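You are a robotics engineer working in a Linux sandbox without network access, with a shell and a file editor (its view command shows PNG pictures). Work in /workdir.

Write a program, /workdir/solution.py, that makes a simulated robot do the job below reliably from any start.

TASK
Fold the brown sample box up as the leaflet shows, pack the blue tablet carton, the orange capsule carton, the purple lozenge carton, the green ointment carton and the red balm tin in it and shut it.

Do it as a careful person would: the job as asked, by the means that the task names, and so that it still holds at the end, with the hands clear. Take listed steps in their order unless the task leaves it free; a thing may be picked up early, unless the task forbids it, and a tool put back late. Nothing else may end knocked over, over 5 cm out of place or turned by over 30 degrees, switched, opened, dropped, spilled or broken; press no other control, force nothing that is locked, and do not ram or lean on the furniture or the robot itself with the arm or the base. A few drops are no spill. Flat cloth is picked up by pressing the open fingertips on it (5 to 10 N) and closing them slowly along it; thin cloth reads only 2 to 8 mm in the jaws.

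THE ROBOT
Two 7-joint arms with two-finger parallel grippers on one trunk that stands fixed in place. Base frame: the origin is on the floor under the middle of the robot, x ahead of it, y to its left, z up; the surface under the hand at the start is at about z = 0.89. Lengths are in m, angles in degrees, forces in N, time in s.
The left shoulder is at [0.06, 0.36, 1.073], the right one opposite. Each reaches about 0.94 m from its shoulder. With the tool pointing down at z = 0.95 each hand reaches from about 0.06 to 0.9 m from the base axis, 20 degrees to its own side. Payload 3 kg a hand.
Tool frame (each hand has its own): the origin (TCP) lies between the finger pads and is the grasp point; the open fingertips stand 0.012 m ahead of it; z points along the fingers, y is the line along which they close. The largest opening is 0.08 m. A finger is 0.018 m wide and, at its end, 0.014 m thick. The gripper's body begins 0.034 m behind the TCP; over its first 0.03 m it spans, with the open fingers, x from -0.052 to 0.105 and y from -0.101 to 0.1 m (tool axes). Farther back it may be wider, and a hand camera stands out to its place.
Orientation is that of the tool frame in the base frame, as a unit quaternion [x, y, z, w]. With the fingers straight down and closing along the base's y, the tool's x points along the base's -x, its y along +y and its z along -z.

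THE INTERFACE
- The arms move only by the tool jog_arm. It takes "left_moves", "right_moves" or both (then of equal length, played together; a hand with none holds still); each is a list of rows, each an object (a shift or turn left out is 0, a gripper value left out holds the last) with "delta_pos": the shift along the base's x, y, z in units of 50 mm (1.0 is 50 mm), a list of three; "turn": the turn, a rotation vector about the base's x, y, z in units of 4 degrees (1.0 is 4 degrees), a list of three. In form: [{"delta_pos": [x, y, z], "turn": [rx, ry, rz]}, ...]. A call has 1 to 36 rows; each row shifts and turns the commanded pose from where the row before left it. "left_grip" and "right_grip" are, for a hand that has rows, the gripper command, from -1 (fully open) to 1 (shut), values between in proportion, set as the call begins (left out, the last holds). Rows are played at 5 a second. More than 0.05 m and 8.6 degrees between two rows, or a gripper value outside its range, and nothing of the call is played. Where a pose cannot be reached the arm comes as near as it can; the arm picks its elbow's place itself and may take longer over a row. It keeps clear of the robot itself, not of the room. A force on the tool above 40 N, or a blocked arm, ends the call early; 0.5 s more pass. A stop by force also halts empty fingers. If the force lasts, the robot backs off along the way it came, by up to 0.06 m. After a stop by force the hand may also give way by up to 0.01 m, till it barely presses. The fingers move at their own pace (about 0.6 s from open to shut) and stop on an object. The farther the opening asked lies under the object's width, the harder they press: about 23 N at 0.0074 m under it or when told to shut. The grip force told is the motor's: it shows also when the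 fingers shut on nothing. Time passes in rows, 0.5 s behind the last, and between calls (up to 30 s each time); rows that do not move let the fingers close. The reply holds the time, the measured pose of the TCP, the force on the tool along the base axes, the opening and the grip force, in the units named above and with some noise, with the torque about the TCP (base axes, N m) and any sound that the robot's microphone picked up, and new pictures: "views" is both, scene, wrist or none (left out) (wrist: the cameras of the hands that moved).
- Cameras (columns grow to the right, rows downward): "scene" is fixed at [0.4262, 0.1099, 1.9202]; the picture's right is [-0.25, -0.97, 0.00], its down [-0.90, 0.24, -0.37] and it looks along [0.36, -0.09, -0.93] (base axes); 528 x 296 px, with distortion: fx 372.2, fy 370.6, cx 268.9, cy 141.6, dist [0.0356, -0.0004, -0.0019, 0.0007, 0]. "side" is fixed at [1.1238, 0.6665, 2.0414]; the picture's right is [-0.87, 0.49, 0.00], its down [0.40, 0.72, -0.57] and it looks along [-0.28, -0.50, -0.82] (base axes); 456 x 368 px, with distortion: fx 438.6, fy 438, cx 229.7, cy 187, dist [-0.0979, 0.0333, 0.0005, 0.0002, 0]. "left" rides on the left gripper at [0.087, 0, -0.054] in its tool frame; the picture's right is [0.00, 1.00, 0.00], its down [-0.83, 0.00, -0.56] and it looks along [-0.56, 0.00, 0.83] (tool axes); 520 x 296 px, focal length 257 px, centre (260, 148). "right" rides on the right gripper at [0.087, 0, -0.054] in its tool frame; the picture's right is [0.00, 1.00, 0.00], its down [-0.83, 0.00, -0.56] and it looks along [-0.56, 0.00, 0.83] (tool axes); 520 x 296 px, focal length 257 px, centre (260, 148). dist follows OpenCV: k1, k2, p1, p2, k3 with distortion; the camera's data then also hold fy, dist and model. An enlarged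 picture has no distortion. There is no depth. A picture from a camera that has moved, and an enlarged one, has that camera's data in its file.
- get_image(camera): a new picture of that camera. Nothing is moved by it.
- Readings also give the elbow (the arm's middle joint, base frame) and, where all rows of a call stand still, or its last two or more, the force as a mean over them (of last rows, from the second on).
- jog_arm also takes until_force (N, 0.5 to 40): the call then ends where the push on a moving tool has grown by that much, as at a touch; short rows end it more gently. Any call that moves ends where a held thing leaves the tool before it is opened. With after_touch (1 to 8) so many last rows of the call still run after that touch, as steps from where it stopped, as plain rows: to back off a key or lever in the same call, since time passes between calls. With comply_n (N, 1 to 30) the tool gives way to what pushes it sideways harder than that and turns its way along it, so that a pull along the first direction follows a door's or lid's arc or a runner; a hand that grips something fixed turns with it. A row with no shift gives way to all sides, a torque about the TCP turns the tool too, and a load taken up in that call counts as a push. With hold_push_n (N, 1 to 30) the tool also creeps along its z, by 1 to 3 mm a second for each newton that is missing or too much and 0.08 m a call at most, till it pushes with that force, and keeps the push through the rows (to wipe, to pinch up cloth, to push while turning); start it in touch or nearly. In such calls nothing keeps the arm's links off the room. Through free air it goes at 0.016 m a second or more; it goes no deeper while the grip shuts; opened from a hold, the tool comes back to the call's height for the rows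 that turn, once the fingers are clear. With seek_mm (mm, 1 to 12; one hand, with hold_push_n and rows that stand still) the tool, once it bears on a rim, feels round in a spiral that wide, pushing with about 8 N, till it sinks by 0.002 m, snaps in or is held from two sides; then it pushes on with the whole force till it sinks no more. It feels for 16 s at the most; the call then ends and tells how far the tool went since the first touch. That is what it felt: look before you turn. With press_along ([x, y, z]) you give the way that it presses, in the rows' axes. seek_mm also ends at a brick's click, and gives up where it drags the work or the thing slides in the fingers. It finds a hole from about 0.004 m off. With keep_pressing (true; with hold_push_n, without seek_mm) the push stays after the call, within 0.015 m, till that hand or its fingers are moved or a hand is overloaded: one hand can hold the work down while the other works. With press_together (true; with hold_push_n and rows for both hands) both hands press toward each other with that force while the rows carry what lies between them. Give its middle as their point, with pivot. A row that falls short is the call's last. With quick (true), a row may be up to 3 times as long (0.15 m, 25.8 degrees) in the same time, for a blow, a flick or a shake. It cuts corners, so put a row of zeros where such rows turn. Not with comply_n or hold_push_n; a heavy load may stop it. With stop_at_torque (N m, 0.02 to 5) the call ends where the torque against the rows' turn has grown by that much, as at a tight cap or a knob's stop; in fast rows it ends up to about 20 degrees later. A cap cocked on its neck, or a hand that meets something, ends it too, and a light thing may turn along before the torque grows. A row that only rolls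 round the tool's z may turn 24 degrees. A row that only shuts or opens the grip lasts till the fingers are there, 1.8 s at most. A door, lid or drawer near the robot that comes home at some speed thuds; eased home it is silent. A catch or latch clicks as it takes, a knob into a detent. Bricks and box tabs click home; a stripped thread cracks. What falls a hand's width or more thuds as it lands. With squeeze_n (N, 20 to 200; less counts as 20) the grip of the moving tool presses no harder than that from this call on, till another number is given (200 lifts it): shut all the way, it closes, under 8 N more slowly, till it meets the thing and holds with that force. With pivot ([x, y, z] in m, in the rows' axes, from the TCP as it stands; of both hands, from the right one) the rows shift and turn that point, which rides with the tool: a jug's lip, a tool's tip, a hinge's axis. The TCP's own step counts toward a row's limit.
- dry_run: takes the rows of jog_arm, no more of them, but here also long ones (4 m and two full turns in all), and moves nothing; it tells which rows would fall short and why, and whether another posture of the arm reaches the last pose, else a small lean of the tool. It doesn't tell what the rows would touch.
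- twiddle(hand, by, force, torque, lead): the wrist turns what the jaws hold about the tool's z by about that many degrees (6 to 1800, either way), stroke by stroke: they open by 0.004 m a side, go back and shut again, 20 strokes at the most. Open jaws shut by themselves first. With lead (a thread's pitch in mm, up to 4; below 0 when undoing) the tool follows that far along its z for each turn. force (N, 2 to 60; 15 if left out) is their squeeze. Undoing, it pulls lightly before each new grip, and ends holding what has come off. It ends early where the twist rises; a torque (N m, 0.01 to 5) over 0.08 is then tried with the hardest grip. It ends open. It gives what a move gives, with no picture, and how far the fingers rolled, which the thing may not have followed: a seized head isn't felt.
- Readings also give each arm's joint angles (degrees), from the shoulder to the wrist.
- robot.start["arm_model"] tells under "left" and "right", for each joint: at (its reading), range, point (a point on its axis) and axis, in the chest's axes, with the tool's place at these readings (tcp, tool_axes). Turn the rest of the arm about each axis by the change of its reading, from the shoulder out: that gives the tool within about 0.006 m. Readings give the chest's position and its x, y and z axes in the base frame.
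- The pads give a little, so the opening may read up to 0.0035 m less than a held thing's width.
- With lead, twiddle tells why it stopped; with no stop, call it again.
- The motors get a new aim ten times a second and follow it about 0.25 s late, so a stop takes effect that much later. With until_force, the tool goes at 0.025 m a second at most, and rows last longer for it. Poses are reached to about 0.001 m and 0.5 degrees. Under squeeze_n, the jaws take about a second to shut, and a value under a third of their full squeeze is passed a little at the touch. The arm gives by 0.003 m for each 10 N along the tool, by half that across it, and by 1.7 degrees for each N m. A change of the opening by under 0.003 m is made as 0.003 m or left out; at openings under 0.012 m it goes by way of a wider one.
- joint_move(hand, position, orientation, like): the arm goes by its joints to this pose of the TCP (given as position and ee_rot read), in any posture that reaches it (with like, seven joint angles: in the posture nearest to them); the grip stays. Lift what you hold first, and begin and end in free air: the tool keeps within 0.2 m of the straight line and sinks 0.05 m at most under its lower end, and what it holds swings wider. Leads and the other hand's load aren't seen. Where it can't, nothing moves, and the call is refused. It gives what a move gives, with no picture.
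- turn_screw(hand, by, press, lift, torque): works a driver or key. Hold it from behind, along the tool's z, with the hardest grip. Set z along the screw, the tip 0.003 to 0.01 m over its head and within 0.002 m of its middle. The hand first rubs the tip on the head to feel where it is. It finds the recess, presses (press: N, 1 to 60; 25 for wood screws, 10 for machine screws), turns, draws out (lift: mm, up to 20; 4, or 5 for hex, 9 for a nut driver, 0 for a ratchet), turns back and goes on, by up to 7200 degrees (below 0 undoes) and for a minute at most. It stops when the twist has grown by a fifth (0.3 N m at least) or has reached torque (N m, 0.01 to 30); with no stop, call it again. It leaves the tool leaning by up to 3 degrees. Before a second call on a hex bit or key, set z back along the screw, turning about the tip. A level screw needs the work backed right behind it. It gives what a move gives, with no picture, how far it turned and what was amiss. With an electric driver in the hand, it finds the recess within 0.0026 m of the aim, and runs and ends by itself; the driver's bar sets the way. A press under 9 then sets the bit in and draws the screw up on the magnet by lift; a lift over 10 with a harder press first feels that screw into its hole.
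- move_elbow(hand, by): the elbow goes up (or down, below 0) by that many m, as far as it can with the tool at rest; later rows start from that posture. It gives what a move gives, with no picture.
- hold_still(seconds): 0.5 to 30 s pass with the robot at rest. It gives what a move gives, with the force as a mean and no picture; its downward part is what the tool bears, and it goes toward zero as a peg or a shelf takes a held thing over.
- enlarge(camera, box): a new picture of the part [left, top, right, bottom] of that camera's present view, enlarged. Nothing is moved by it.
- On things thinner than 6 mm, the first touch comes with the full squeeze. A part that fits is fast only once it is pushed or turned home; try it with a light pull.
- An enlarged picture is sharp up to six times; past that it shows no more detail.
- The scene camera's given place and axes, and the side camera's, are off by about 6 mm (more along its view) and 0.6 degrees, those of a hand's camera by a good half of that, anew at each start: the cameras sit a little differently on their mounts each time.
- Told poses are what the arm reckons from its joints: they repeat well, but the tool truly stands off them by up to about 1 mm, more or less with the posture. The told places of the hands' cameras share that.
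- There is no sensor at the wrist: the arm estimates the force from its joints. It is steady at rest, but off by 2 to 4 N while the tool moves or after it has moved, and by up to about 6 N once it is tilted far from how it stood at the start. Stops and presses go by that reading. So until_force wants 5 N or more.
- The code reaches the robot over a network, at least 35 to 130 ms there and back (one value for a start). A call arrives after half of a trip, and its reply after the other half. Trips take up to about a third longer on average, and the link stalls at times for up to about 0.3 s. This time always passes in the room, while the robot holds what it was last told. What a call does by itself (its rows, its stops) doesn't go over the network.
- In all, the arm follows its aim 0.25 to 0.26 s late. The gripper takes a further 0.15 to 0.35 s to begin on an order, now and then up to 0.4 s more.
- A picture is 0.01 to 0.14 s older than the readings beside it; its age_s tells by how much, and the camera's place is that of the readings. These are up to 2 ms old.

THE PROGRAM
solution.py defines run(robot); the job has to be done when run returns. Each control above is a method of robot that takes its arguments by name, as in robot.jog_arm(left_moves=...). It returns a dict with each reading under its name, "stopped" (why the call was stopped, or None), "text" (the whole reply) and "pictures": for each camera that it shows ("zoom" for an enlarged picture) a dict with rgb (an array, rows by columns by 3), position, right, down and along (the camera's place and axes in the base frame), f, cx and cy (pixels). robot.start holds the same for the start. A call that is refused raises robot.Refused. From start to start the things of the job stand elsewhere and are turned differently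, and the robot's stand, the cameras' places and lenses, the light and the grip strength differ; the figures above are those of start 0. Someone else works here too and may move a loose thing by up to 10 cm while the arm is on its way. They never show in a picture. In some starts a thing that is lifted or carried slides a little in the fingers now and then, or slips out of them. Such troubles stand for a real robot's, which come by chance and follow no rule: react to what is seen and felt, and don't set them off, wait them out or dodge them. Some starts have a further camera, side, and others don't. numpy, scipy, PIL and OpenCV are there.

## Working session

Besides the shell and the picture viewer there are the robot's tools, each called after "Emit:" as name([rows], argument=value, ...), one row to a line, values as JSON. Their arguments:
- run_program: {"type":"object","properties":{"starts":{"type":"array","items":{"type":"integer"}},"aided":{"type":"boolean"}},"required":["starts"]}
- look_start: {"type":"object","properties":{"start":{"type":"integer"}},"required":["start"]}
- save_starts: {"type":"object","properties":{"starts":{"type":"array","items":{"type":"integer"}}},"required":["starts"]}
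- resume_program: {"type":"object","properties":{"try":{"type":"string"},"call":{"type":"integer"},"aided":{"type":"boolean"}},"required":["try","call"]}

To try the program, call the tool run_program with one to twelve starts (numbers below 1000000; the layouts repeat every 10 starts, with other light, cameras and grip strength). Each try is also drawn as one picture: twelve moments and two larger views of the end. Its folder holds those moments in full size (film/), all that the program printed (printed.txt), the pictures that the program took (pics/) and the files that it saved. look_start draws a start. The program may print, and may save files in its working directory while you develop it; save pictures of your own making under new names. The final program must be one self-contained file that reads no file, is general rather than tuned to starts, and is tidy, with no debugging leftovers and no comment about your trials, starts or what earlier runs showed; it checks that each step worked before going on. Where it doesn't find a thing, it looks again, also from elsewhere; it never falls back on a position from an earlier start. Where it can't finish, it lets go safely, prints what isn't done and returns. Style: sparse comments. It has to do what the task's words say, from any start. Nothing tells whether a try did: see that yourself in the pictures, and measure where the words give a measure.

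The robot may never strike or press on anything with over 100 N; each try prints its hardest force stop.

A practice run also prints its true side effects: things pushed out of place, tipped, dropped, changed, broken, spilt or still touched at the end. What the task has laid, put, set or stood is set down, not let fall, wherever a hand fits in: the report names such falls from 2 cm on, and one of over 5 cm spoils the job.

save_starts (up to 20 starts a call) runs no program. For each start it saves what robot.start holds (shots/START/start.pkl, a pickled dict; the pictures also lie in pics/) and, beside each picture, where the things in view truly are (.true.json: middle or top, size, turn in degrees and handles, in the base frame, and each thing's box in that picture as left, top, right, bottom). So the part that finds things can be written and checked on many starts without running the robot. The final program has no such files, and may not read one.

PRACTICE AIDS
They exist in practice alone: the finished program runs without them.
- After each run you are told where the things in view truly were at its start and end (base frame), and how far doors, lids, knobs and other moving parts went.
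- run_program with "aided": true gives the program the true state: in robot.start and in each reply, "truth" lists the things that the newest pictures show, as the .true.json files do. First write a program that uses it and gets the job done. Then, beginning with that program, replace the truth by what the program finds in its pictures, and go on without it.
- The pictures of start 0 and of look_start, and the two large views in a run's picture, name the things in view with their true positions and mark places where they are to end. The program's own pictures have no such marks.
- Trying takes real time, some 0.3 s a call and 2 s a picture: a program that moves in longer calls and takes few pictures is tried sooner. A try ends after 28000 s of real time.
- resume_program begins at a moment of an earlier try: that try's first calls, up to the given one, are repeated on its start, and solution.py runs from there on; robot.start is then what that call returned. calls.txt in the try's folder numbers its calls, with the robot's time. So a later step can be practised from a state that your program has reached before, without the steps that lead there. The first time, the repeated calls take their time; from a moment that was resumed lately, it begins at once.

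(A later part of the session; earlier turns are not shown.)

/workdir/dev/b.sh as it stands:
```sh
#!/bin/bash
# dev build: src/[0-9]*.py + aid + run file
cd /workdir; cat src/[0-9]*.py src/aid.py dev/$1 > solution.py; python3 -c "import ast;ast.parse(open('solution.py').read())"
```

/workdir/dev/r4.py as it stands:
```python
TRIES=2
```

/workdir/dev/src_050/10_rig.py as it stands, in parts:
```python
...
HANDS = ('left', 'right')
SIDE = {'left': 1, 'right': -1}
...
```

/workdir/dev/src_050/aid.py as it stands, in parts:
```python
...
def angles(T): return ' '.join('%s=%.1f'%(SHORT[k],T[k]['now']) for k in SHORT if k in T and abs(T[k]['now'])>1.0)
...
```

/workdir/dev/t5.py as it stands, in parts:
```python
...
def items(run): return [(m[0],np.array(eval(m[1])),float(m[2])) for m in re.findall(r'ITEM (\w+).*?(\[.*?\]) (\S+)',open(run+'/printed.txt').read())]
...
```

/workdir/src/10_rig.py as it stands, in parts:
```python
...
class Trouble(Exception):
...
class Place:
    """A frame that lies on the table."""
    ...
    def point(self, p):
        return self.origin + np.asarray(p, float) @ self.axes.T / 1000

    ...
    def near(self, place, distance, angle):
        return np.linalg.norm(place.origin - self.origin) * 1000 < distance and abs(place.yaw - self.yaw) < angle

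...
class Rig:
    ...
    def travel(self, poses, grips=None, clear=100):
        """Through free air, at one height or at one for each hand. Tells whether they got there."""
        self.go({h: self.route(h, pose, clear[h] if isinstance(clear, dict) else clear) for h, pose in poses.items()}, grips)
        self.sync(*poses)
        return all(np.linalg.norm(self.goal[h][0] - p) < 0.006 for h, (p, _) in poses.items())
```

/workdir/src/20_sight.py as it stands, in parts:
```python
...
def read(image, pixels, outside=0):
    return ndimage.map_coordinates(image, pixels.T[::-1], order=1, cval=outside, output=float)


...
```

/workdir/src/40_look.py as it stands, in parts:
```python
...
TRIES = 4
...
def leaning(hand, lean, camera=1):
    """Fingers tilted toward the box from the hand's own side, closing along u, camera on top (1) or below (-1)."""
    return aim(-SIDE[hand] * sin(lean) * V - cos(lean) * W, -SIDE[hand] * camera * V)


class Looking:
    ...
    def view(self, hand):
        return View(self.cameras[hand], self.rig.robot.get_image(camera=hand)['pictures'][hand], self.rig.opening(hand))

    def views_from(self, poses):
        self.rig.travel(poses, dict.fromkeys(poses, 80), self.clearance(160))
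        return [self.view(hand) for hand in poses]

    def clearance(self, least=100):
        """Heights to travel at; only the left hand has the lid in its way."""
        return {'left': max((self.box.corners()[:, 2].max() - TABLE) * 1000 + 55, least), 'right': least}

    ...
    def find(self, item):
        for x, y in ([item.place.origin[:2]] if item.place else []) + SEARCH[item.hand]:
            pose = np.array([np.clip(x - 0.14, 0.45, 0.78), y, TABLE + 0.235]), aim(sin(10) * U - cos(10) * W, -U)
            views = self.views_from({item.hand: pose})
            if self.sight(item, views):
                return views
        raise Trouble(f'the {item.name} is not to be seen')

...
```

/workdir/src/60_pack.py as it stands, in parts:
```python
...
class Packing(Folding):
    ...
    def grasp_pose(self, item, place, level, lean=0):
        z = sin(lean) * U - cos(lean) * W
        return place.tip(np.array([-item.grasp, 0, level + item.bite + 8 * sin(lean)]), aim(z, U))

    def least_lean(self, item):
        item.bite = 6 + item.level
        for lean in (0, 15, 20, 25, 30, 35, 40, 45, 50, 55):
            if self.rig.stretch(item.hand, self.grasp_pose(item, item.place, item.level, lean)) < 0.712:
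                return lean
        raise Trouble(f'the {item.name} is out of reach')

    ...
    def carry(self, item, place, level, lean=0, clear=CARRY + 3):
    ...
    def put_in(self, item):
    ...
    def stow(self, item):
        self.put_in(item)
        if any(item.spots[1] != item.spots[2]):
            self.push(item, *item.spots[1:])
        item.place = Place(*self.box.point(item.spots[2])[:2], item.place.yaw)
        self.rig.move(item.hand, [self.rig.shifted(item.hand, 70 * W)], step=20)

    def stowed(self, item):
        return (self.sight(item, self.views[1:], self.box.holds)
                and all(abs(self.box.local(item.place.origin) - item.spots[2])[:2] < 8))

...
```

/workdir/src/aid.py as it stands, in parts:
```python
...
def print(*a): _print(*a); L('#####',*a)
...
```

```bash
cd /workdir; cat src/60_pack.py src/70_run.py src/aid.py
```

```text
# ------------------------------------------------------------------ packing

STAGES = Place(0.74, 0.52, 0), Place(0.74, 0.43, 0)
CARRY = 56


class Packing(Folding):
    def __init__(self, robot):
        super().__init__(robot)
        self.samples = samples()

    def grasp_pose(self, item, place, level, lean=0):
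        z = sin(lean) * U - cos(lean) * W
        return place.tip(np.array([-item.grasp, 0, level + item.bite + 8 * sin(lean)]), aim(z, U))

    def least_lean(self, item):
        item.bite = 6 + item.level
        for lean in (0, 15, 20, 25, 30, 35, 40, 45, 50, 55):
            if self.rig.stretch(item.hand, self.grasp_pose(item, item.place, item.level, lean)) < 0.712:
                return lean
        raise Trouble(f'the {item.name} is out of reach')

    def take(self, item):
        """Hover, look, grip and lift. Gives the lean of the hand."""
        rig, hand, width = self.rig, item.hand, item.size[1]
        for _ in range(TRIES):
            before, lean = item.place, self.least_lean(item)
            p, R = self.grasp_pose(item, before, item.level, lean)
            rig.travel({hand: (p - 0.07 * R[:, 2], R)}, {hand: width + 16}, self.clearance(110))
            if not self.sight(item, [self.view(hand)], lambda place: place.near(before, 130, 360)):
                self.find(item)
            elif item.place.near(before, 15, 10):
                break
        else:
            raise Trouble(f'the {item.name} is not where it seems to be')
        lean = self.least_lean(item)
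        p, R = self.grasp_pose(item, item.place, item.level, lean)
        rig.move(hand, [(p - 0.07 * R[:, 2], R), (p - 0.025 * R[:, 2], R)], step=20)
        rig.move(hand, [(p, R)], step=5, until_force=8)
        if rig.pose(hand)[0][2] > p[2] + 0.005 or not -4 < rig.grip(hand, 0, 25) - width < 1.5:
            raise Trouble(f'the {item.name} is not between the fingers')
        rig.move(hand, [rig.shifted(hand, 25 * W - 15 * sin(lean) * item.place.axes[:, 0])], step=10, holding=True)
        return lean

    def carry(self, item, place, level, lean=0, clear=CARRY + 3):
        rig = self.rig
        path = rig.route(item.hand, self.grasp_pose(item, place, level, lean), clear + item.bite + 12)
        try:
            rig.move(item.hand, path, step=25, holding=True)
        finally:
            p, R = rig.pose(item.hand)
            item.place, item.level = Place(*(p + item.grasp * R[:, 0] / 1000)[:2], place.yaw), 2
        if rig.opening(item.hand) < item.size[1] - 6:
            raise Slipped(f'the {item.name} slipped out')

    def set_down(self, item, place, level, lean=0):
        rig, hand = self.rig, item.hand
        rig.move(hand, [self.grasp_pose(item, place, level - 6, lean)], step=2, until_force=5, holding=True)
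        rig.grip(hand, item.size[1] + 5)
        item.place, item.level = place, level
        rig.move(hand, [rig.shifted(hand, 28 * W)], step=10)

    def bring_near(self, item, stage):
        """What only a leaning hand can reach is first moved to where an upright one can take it."""
        lean = self.take(item)
        self.carry(item, stage, 5, lean, 25)
        self.set_down(item, stage, 0, lean)

    def lay_out(self):
        self.calibrate()
        views = []
        for item in sorted(self.samples, key=lambda item: item.hand, reverse=True):
            if not self.sight(item, views, lambda place: place.origin[1] * SIDE[item.hand] > 0):
                views = self.find(item)
        for item, stage in zip([item for item in self.samples if item.hand == 'left'], STAGES):
            for _ in range(TRIES):
                if not self.least_lean(item):
                    break
                try:
                    self.bring_near(item, stage)
                except Trouble as trouble:
                    print('Trying again:', trouble)
                    self.back_off()
                    self.find(item)
            else:
                raise Trouble(f'the {item.name} could not be brought near')
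        self.look()

    def put_in(self, item):
        rig, hand, box = self.rig, item.hand, self.box
        self.take(item)
        home, level = item.place, item.level
        lowered, laid = (Place(*box.point(spot)[:2], box.yaw + 90 * SIDE[hand]) for spot in item.spots[:2])
        # The left hand goes round the far side of the lid.
        way = [Place(*box.point([u + item.grasp, v, 0])[:2], box.yaw) for u, v in ((170, 300), (170, 70), (153, -5))
               if hand == 'left' and not box.holds(home) and v < box.local(home.origin)[1] + 60]
        for place in way + [lowered]:
            self.carry(item, place, CARRY + 3)
        try:
            self.confirm(hand)
            touched = rig.move(hand, [self.grasp_pose(item, place, 7) for place in (lowered, laid)],
                               step=5, until_force=7, holding=True)
            if touched and rig.pose(hand)[0][2] > self.grasp_pose(item, laid, 14)[0][2]:
                raise Trouble(f'something is in the way of the {item.name}')
        except Slipped:
            raise
        except Trouble:
            for place in way[::-1] + [home]:
                self.carry(item, place, CARRY + 3)
            rig.move(hand, [self.grasp_pose(item, home, level + 12)], step=10, holding=True)
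            self.set_down(item, home, level)
            raise
        self.set_down(item, laid, 3)

    def push(self, item, start, end):
        rig, hand, box = self.rig, item.hand, self.box
        way = unit(end - start)
        reach = (item.size[1] / 2 + 12) * abs(way[0]) + (item.size[0] / 2 + 9) * abs(way[1])
        R = aim(-W, SIDE[hand] * V)
        behind = start - (reach + 7) * way
        rig.move(hand, [box.tip(behind + 35 * W, R)] * 3, 0)
        rig.move(hand, [box.tip(behind + 6 * W, R), box.tip(end - reach * way + 6 * W, R),
                        box.tip(end - (reach + 5) * way + 6 * W, R)], step=4, until_force=7)
        rig.move(hand, [rig.shifted(hand, 28 * W)], step=10)

    def stow(self, item):
        self.put_in(item)
        if any(item.spots[1] != item.spots[2]):
            self.push(item, *item.spots[1:])
        item.place = Place(*self.box.point(item.spots[2])[:2], item.place.yaw)
        self.rig.move(item.hand, [self.rig.shifted(item.hand, 70 * W)], step=20)

    def stowed(self, item):
        return (self.sight(item, self.views[1:], self.box.holds)
                and all(abs(self.box.local(item.place.origin) - item.spots[2])[:2] < 8))

    def pack(self):
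        for item in self.samples:
            self.bring(WORK)
            self.repeat(lambda: self.stow(item), lambda: self.stowed(item))


def run(robot):
    job = Packing(robot)
    steps = [('finding the things', job.lay_out), ('the side walls', job.fold_sides), ('the ears', job.fold_ears),
             ('the front wall', job.fold_front_wall), ("the lid's flap and wings", job.crease_lid),
             ('the back wall', job.raise_lid), ('packing', job.pack), ('shutting the lid', job.shut_lid)]
    for i, (_, step) in enumerate(steps):
        try:
            step()
        except (Trouble, robot.Refused) as trouble:
            job.back_off()
            print(f'Stopped: {trouble}. Not done: ' + ', '.join(name for name, _ in steps[i:]) + '.')
            return
    print('The box is folded, packed and shut.')


# ---------------------------------------------------------------- dev only
import sys as _sys, pickle as _pickle
np.set_printoptions(suppress=True,precision=4,linewidth=200)
_SH={'left side':'near side','right side':'far side','left front ear':'near front ear','right front ear':'far front ear','left back ear':'near back ear','right back ear':'far back ear','front wall':'front','wall top':'top','inner wall':'inner','back wall':'back','lid':'lid','lid flap':'flap','left lid wing':'near wing','right lid wing':'far wing'}
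_ab=lambda k:''.join(w[0] for w in k.split()) if ' ' in k else k
_J=[None]; _T={}; _F=open('log.txt','w',buffering=1); _print=print; _N=[0]; _ALL=[]
def L(*a): _print(*a,file=_F)
def print(*a): _print(*a); L('#####',*a)
def _who():
    f=_sys._getframe(2); out=[]
    while f and len(out)<2:
        n=f.f_code.co_name
        if n not in('g','go','move','grip','travel','wait','view','<lambda>','<listcomp>','<dictcomp>','views_from','repeat','w'): out.append('%s:%d'%(n,f.f_lineno))
        f=f.f_back
    return '<'.join(out)
class Ears:
    def __init__(s,r):
        s._r=r; s.start=dict(r.start); s.Refused=r.Refused; s.start.setdefault('arm_model',{h:{'point':[[0.06,0.36*SIDE[h],0]]} for h in HANDS})
    def __getattr__(s,n):
        f=getattr(s._r,n)
        def g(**k):
            o=f(**k); _N[0]+=1; box=_J[0].box
            t='%d t=%.0f %s'%(_N[0],o.get('clock',0),_who())
            if n=='get_image':
                T={x['name'].replace('brown sample box ',''):x for x in o.get('truth') or []}; _T.update(T); _ALL.append((_N[0],k['camera'],T))
                t+=' PIC '+k['camera']+' '+' '.join('%s=%.0f'%(_ab(_SH[x]),T[x]['now']) for x in _SH if x in T and abs(T[x]['now'])>1)
                if 'brown sample box' in T: b=T['brown sample box']; t+=' BOX %s %.0f'%(box.local(b['centre'])[:2].round(1),b['yaw']-box.yaw)+(' TILT %s'%b['tilt'] if b['tilt'] else '')
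                for it in _J[0].samples:
                    if it.name in T: x=T[it.name]; t+=' %s%s%.0f'%(it.colour[:3],box.local(x['centre']).round().astype(int),x['yaw'])+('T%s'%x['tilt'] if x['tilt'] else '')
            else:
                for h in HANDS:
                    if n!='jog_arm' or h+'_moves' in k:
                        R=Rotation.from_quat(o[h+'_ee_rot']).as_matrix()
                        t+=' | %s %s F%s o%.1f g%.0f'%(h[0].upper(),box.local(o[h+'_position']+0.012*R[:,2]).round(1),(np.array(o[h+'_contact_force'])@box.axes).round().astype(int),o[h+'_opening']*1000,o[h+'_grip_force'])
            L(t)
            for l in o.get('text','').split('\n'):
                if n!='get_image' and l.strip() and not l.startswith(('left_','right_','clock','chest','truth','stops so far')) and 'joints allow' not in l and 'as was asked' not in l: L('   !',l[:250])
            return o
        return g
_init=Looking.__init__
def _i(s,r): _J[0]=s; _init(s,Ears(r))
Looking.__init__=_i
def _wrap(cls,name,after):
    f=getattr(cls,name)
    def w(s,*a,**k):
        r=f(s,*a,**k); after(s,r,*a); return r
    setattr(cls,name,w)
def _looked(s,r,*a):
    b=_T.get('brown sample box')
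    L('LOOK',s.box.origin[:2],'%.1f'%s.box.yaw,'true at',b and (s.box.local(b['centre'])[:2].round(1),round(b['yaw']-s.box.yaw,1)),' '.join('%s=%.0f'%(_ab(k),v) for k,v in s.box.angles.items() if abs(v)>1))
    _pickle.dump((_N[0],[*s.box.origin[:2],s.box.yaw],s.box.angles,{h:(c.white,c.error) for h,c in s.cameras.items()},[(it.place and [*it.place.origin[:2],it.place.yaw],it.level) for it in s.samples]),open('state_%04d.pkl'%_N[0],'wb'))
    _pickle.dump(_ALL,open('truth.pkl','wb'))
_wrap(Looking,'look',_looked)
_wrap(Looking,'calibrate',lambda s,r:(L('CAL',[(c.white.round(3),c.error.round(2)) for c in s.cameras.values()]),_looked(s,r)))
_wrap(Looking,'settle',lambda s,r,*a:L('   settle %.2f'%r[0]))
_wrap(Box,'overhang',lambda s,r,v:L('   overhang n=%d beyond=%.2f on=%.2f'%(len(r),np.mean(r>7) if len(r) else 0,np.mean(abs(r)<7) if len(r) else 0)))
def _seen(s,r,it,*a):
    t=_T.get(it.name)
    L('   SIGHT',it.colour,r,r and (it.place.origin[:2].round(3),round(it.place.yaw),it.level),r and t and ('true at',it.place.local(t['centre'])[:2].round(1),round((t['yaw']-it.place.yaw+90)%180-90)),_SC[:]); _SC.clear()
_wrap(Looking,'sight',_seen)
_SC=[]; _sg=Sample.sightings
def _s(s,v):
    for r in _sg(s,v): _SC.append(round(float(r[0]),2)); yield r
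Sample.sightings=_s
def restore(job,state):
    n,b,angles,cams,items=state; _N[0]=n
    job.box=Box(*b,angles)
    for h,(w,e) in cams.items(): job.cameras[h].white,job.cameras[h].error=np.array(w),np.array(e)
    for it,(p,l) in zip(job.samples,items): it.place,it.level=p and Place(*p),l
```

```bash
cd /workdir; cat dev/mock.py; ls runs | tail -5; ls runs/050_start33
```

```text
"""kinematic mock: prints waypoints in the box frame"""
import sys,pickle,numpy as np
from scipy.spatial.transform import Rotation as Rot
class Refused(Exception): pass
class Mock:
    Refused=Refused
    def __init__(s):
        s.start=pickle.load(open('/workdir/shots/0/start.pkl','rb')); s.st={k:v for k,v in s.start.items() if k not in('pictures','arm_model')}
        s.st.update(text='',stopped=None); s.trace=[]
    def jog_arm(s,**k):
        n=0
        for h in('left','right'):
            rows=k.get(h+'_moves') or []; n=max(n,len(rows)); assert len(rows)<=36
            if h+'_grip' in k: s.st[h+'_opening']=(1-k[h+'_grip'])*0.04
            for r in rows:
                d=np.array(r['delta_pos'])*.05; t=np.array(r['turn'])*4
                assert np.linalg.norm(d)<=.05 and np.linalg.norm(t)<=8.6
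                s.st[h+'_position']=(np.array(s.st[h+'_position'])+d).tolist()
                s.st[h+'_ee_rot']=(Rot.from_rotvec(t,degrees=True)*Rot.from_quat(s.st[h+'_ee_rot'])).as_quat().tolist()
                s.trace.append((h,np.array(s.st[h+'_position']),Rot.from_quat(s.st[h+'_ee_rot']).as_matrix(),s.st[h+'_opening']))
        s.st['clock']+=n*.2+.6
        return dict(s.st)
    def hold_still(s,seconds): s.st['clock']+=seconds; return dict(s.st)
    def move_elbow(s,**k): return dict(s.st)
    def get_image(s,camera): return dict(s.st)
046_start33
047_start33
048_start33
049_start33
050_start33
calls.txt
film
film.png
pics
printed.txt
solution.py
truth_0712.pkl
truth_0753.pkl
truth_0794.pkl
truth_0849.pkl
truth_0895.pkl
truth_0931.pkl
truth_0932.pkl
truth_1002.pkl
```

```bash
cd /workdir; python3 - <<'EOF'
import re
p='src/40_look.py'; s=open(p).read()
s=s.replace("        item.place, item.level = place, level\n        return True","        item.place, item.level, item.seen = place, level, True\n        return True")
open(p,'w').write(s)
p='src/60_pack.py'; s=open(p).read()
s=s.replace('''    def take(self, item):
        """Hover, look, grip and lift. Gives the lean of the hand."""
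        rig, hand, width = self.rig, item.hand, item.size[1]
        for _ in range(TRIES):
            before, lean = item.place, self.least_lean(item)
            p, R = self.grasp_pose(item, before, item.level, lean)
            rig.travel({hand: (p - 0.07 * R[:, 2], R)}, {hand: width + 16}, self.clearance(110))
            if not self.sight(item, [self.view(hand)], lambda place: place.near(before, 130, 360)):
                self.find(item)
            elif item.place.near(before, 15, 10):
                break
        else:
            raise Trouble(f'the {item.name} is not where it seems to be')
        lean = self.least_lean(item)
''','''    def hover(self, item):
        """Bring the open hand over the sample, following it until it is seen right below."""
        for _ in range(TRIES):
            before = item.place
            p, R = self.grasp_pose(item, before, item.level, self.least_lean(item))
            self.rig.travel({item.hand: (p - 0.07 * R[:, 2], R)}, {item.hand: item.size[1] + 16}, self.clearance(110))
            if not self.sight(item, [self.view(item.hand)], lambda place: place.near(before, 130, 360)):
                self.find(item)
            elif item.place.near(before, 15, 10):
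                return
        raise Trouble(f'the {item.name} is not where it seems to be')

    def take(self, item):
        """Grip and lift the sample below the hand. Gives the lean of the hand."""
        rig, hand, width = self.rig, item.hand, item.size[1]
        lean, item.seen = self.least_lean(item), False
''')
s=s.replace('''        lean = self.take(item)
        self.carry(item, stage, 5, lean, 25)''','''        self.hover(item)
        lean = self.take(item)
        self.carry(item, stage, 5, lean, 25)''')
s=s.replace('''    def stow(self, item):
        self.put_in(item)''','''    def stow(self, item):
        self.hover(item)
        if self.stowed(item):
            return
        self.put_in(item)''')
s=s.replace('''        return (self.sight(item, self.views[1:], self.box.holds)
                and all(abs''','''        return ((item.seen or self.sight(item, self.views[1:], self.box.holds))
                and all(abs''')
open(p,'w').write(s)
EOF
dev/b.sh r4.py
cat > dev/m2.py <<'EOF'
import sys,os; os.chdir('/tmp'); sys.path.insert(0,'/workdir/dev')
from mock import Mock
import numpy as np
src=''.join(open('/workdir/src/'+f).read() for f in sorted(os.listdir('/workdir/src')) if f[0].isdigit())
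G={}; exec(compile(src,'sol','exec'),G); globals().update({k:v for k,v in G.items() if not k.startswith('__')})
class M(Mock):
    def get_image(s,camera): return {'pictures':s.start['pictures']}
    def joint_move(s,**k): return dict(s.st)
r=M()
L=G['Looking']
def look(s,*h):
    s.views=s.views_from({h: (np.minimum(s.box.point([0, 62 + 260 * SIDE[h], 230]), [0.74, 1, 2]), leaning(h, 58)) for h in HANDS})
    print('look',r.st['clock'].__round__(),{k:round(v) for k,v in s.box.angles.items() if v})
L.look=look; L.calibrate=lambda s:look(s); L.confirm=lambda s,*h:None
P={'blue':(0.7,-.3,-90),'orange':(.75,-.3,-80),'red':(.72,-.36,-90),'purple':(.95,.2,10),'green':(.95,.3,0)}
def sight(s,it,views,where=None):
    it.place=it.place or Place(*P[it.colour]); it.seen=True; return True
L.sight=sight
F=G['Folding']; F.pinch=lambda s,h,t:s.rig.grip(h,t)
og=G['Rig'].grip
def grip(s,h,gap,force=200):
    f=sys._getframe(1)
    if f.f_code.co_name=='take': gap=f.f_locals['width']
    if f.f_code.co_name=='fold_panel': gap=76
    if f.f_code.co_name=='lock_tabs': s.clicks=2
    return og(s,h,gap,force)
G['Rig'].grip=grip
G['run'](r); print(r.st['clock'])
EOF
python3 dev/m2.py
```

```text
look 5 {}
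look 55 {}
look 109 {'near side': 84}
look 130 {'near side': 84}
look 184 {'near side': 84, 'far side': 84}
look 245 {'near side': 84, 'near back ear': 85, 'far side': 84, 'far back ear': 85}
look 306 {'near side': 84, 'near front ear': 85, 'near back ear': 85, 'far side': 84, 'far front ear': 85, 'far back ear': 85}
look 371 {'front': 90, 'top': 90, 'inner': 90, 'near side': 84, 'near front ear': 85, 'near back ear': 85, 'far side': 84, 'far front ear': 85, 'far back ear': 85}
look 399 {'front': 90, 'top': 90, 'inner': 90, 'near side': 84, 'near front ear': 85, 'near back ear': 85, 'far side': 84, 'far front ear': 85, 'far back ear': 85}
look 459 {'front': 90, 'top': 90, 'inner': 90, 'flap': 55, 'near side': 84, 'near front ear': 85, 'near back ear': 85, 'far side': 84, 'far front ear': 85, 'far back ear': 85}
look 513 {'front': 90, 'top': 90, 'inner': 90, 'flap': 55, 'near side': 84, 'near wing': 90, 'near front ear': 85, 'near back ear': 85, 'far side': 84, 'far front ear': 85, 'far back ear': 85}
look 566 {'front': 90, 'top': 90, 'inner': 90, 'flap': 55, 'near side': 84, 'near wing': 90, 'near front ear': 85, 'near back ear': 85, 'far side': 84, 'far wing': 90, 'far front ear': 85, 'far back ear': 85}
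look 610 {'front': 90, 'top': 90, 'inner': 90, 'back': 40, 'lid': 9, 'flap': 55, 'near side': 84, 'near wing': 90, 'near front ear': 85, 'near back ear': 85, 'far side': 84, 'far wing': 90, 'far front ear': 85, 'far back ear': 85}
look 651 {'front': 90, 'top': 90, 'inner': 90, 'back': 40, 'lid': 9, 'flap': 55, 'near side': 84, 'near wing': 90, 'near front ear': 85, 'near back ear': 85, 'far side': 84, 'far wing': 90, 'far front ear': 85, 'far back ear': 85}
look 691 {'front': 90, 'top': 90, 'inner': 90, 'back': 40, 'lid': 9, 'flap': 55, 'near side': 84, 'near wing': 90, 'near front ear': 85, 'near back ear': 85, 'far side': 84, 'far wing': 90, 'far front ear': 85, 'far back ear': 85}
look 743 {'front': 90, 'top': 90, 'inner': 90, 'back': 40, 'lid': 9, 'flap': 55, 'near side': 84, 'near wing': 90, 'near front ear': 85, 'near back ear': 85, 'far side': 84, 'far wing': 90, 'far front ear': 85, 'far back ear': 85}
look 787 {'front': 90, 'top': 90, 'inner': 90, 'back': 40, 'lid': 9, 'flap': 55, 'near side': 84, 'near wing': 90, 'near front ear': 85, 'near back ear': 85, 'far side': 84, 'far wing': 90, 'far front ear': 85, 'far back ear': 85}
look 820 {'front': 90, 'top': 90, 'inner': 90, 'back': 40, 'lid': 9, 'flap': 55, 'near side': 84, 'near wing': 90, 'near front ear': 85, 'near back ear': 85, 'far side': 84, 'far wing': 90, 'far front ear': 85, 'far back ear': 85}
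look 885 {'front': 90, 'top': 90, 'inner': 90, 'back': 88, 'lid': 92, 'flap': 88, 'near side': 84, 'near wing': 90, 'near front ear': 85, 'near back ear': 85, 'far side': 84, 'far wing': 90, 'far front ear': 85, 'far back ear': 85}
The box is folded, packed and shut.
885.1999999999998
```

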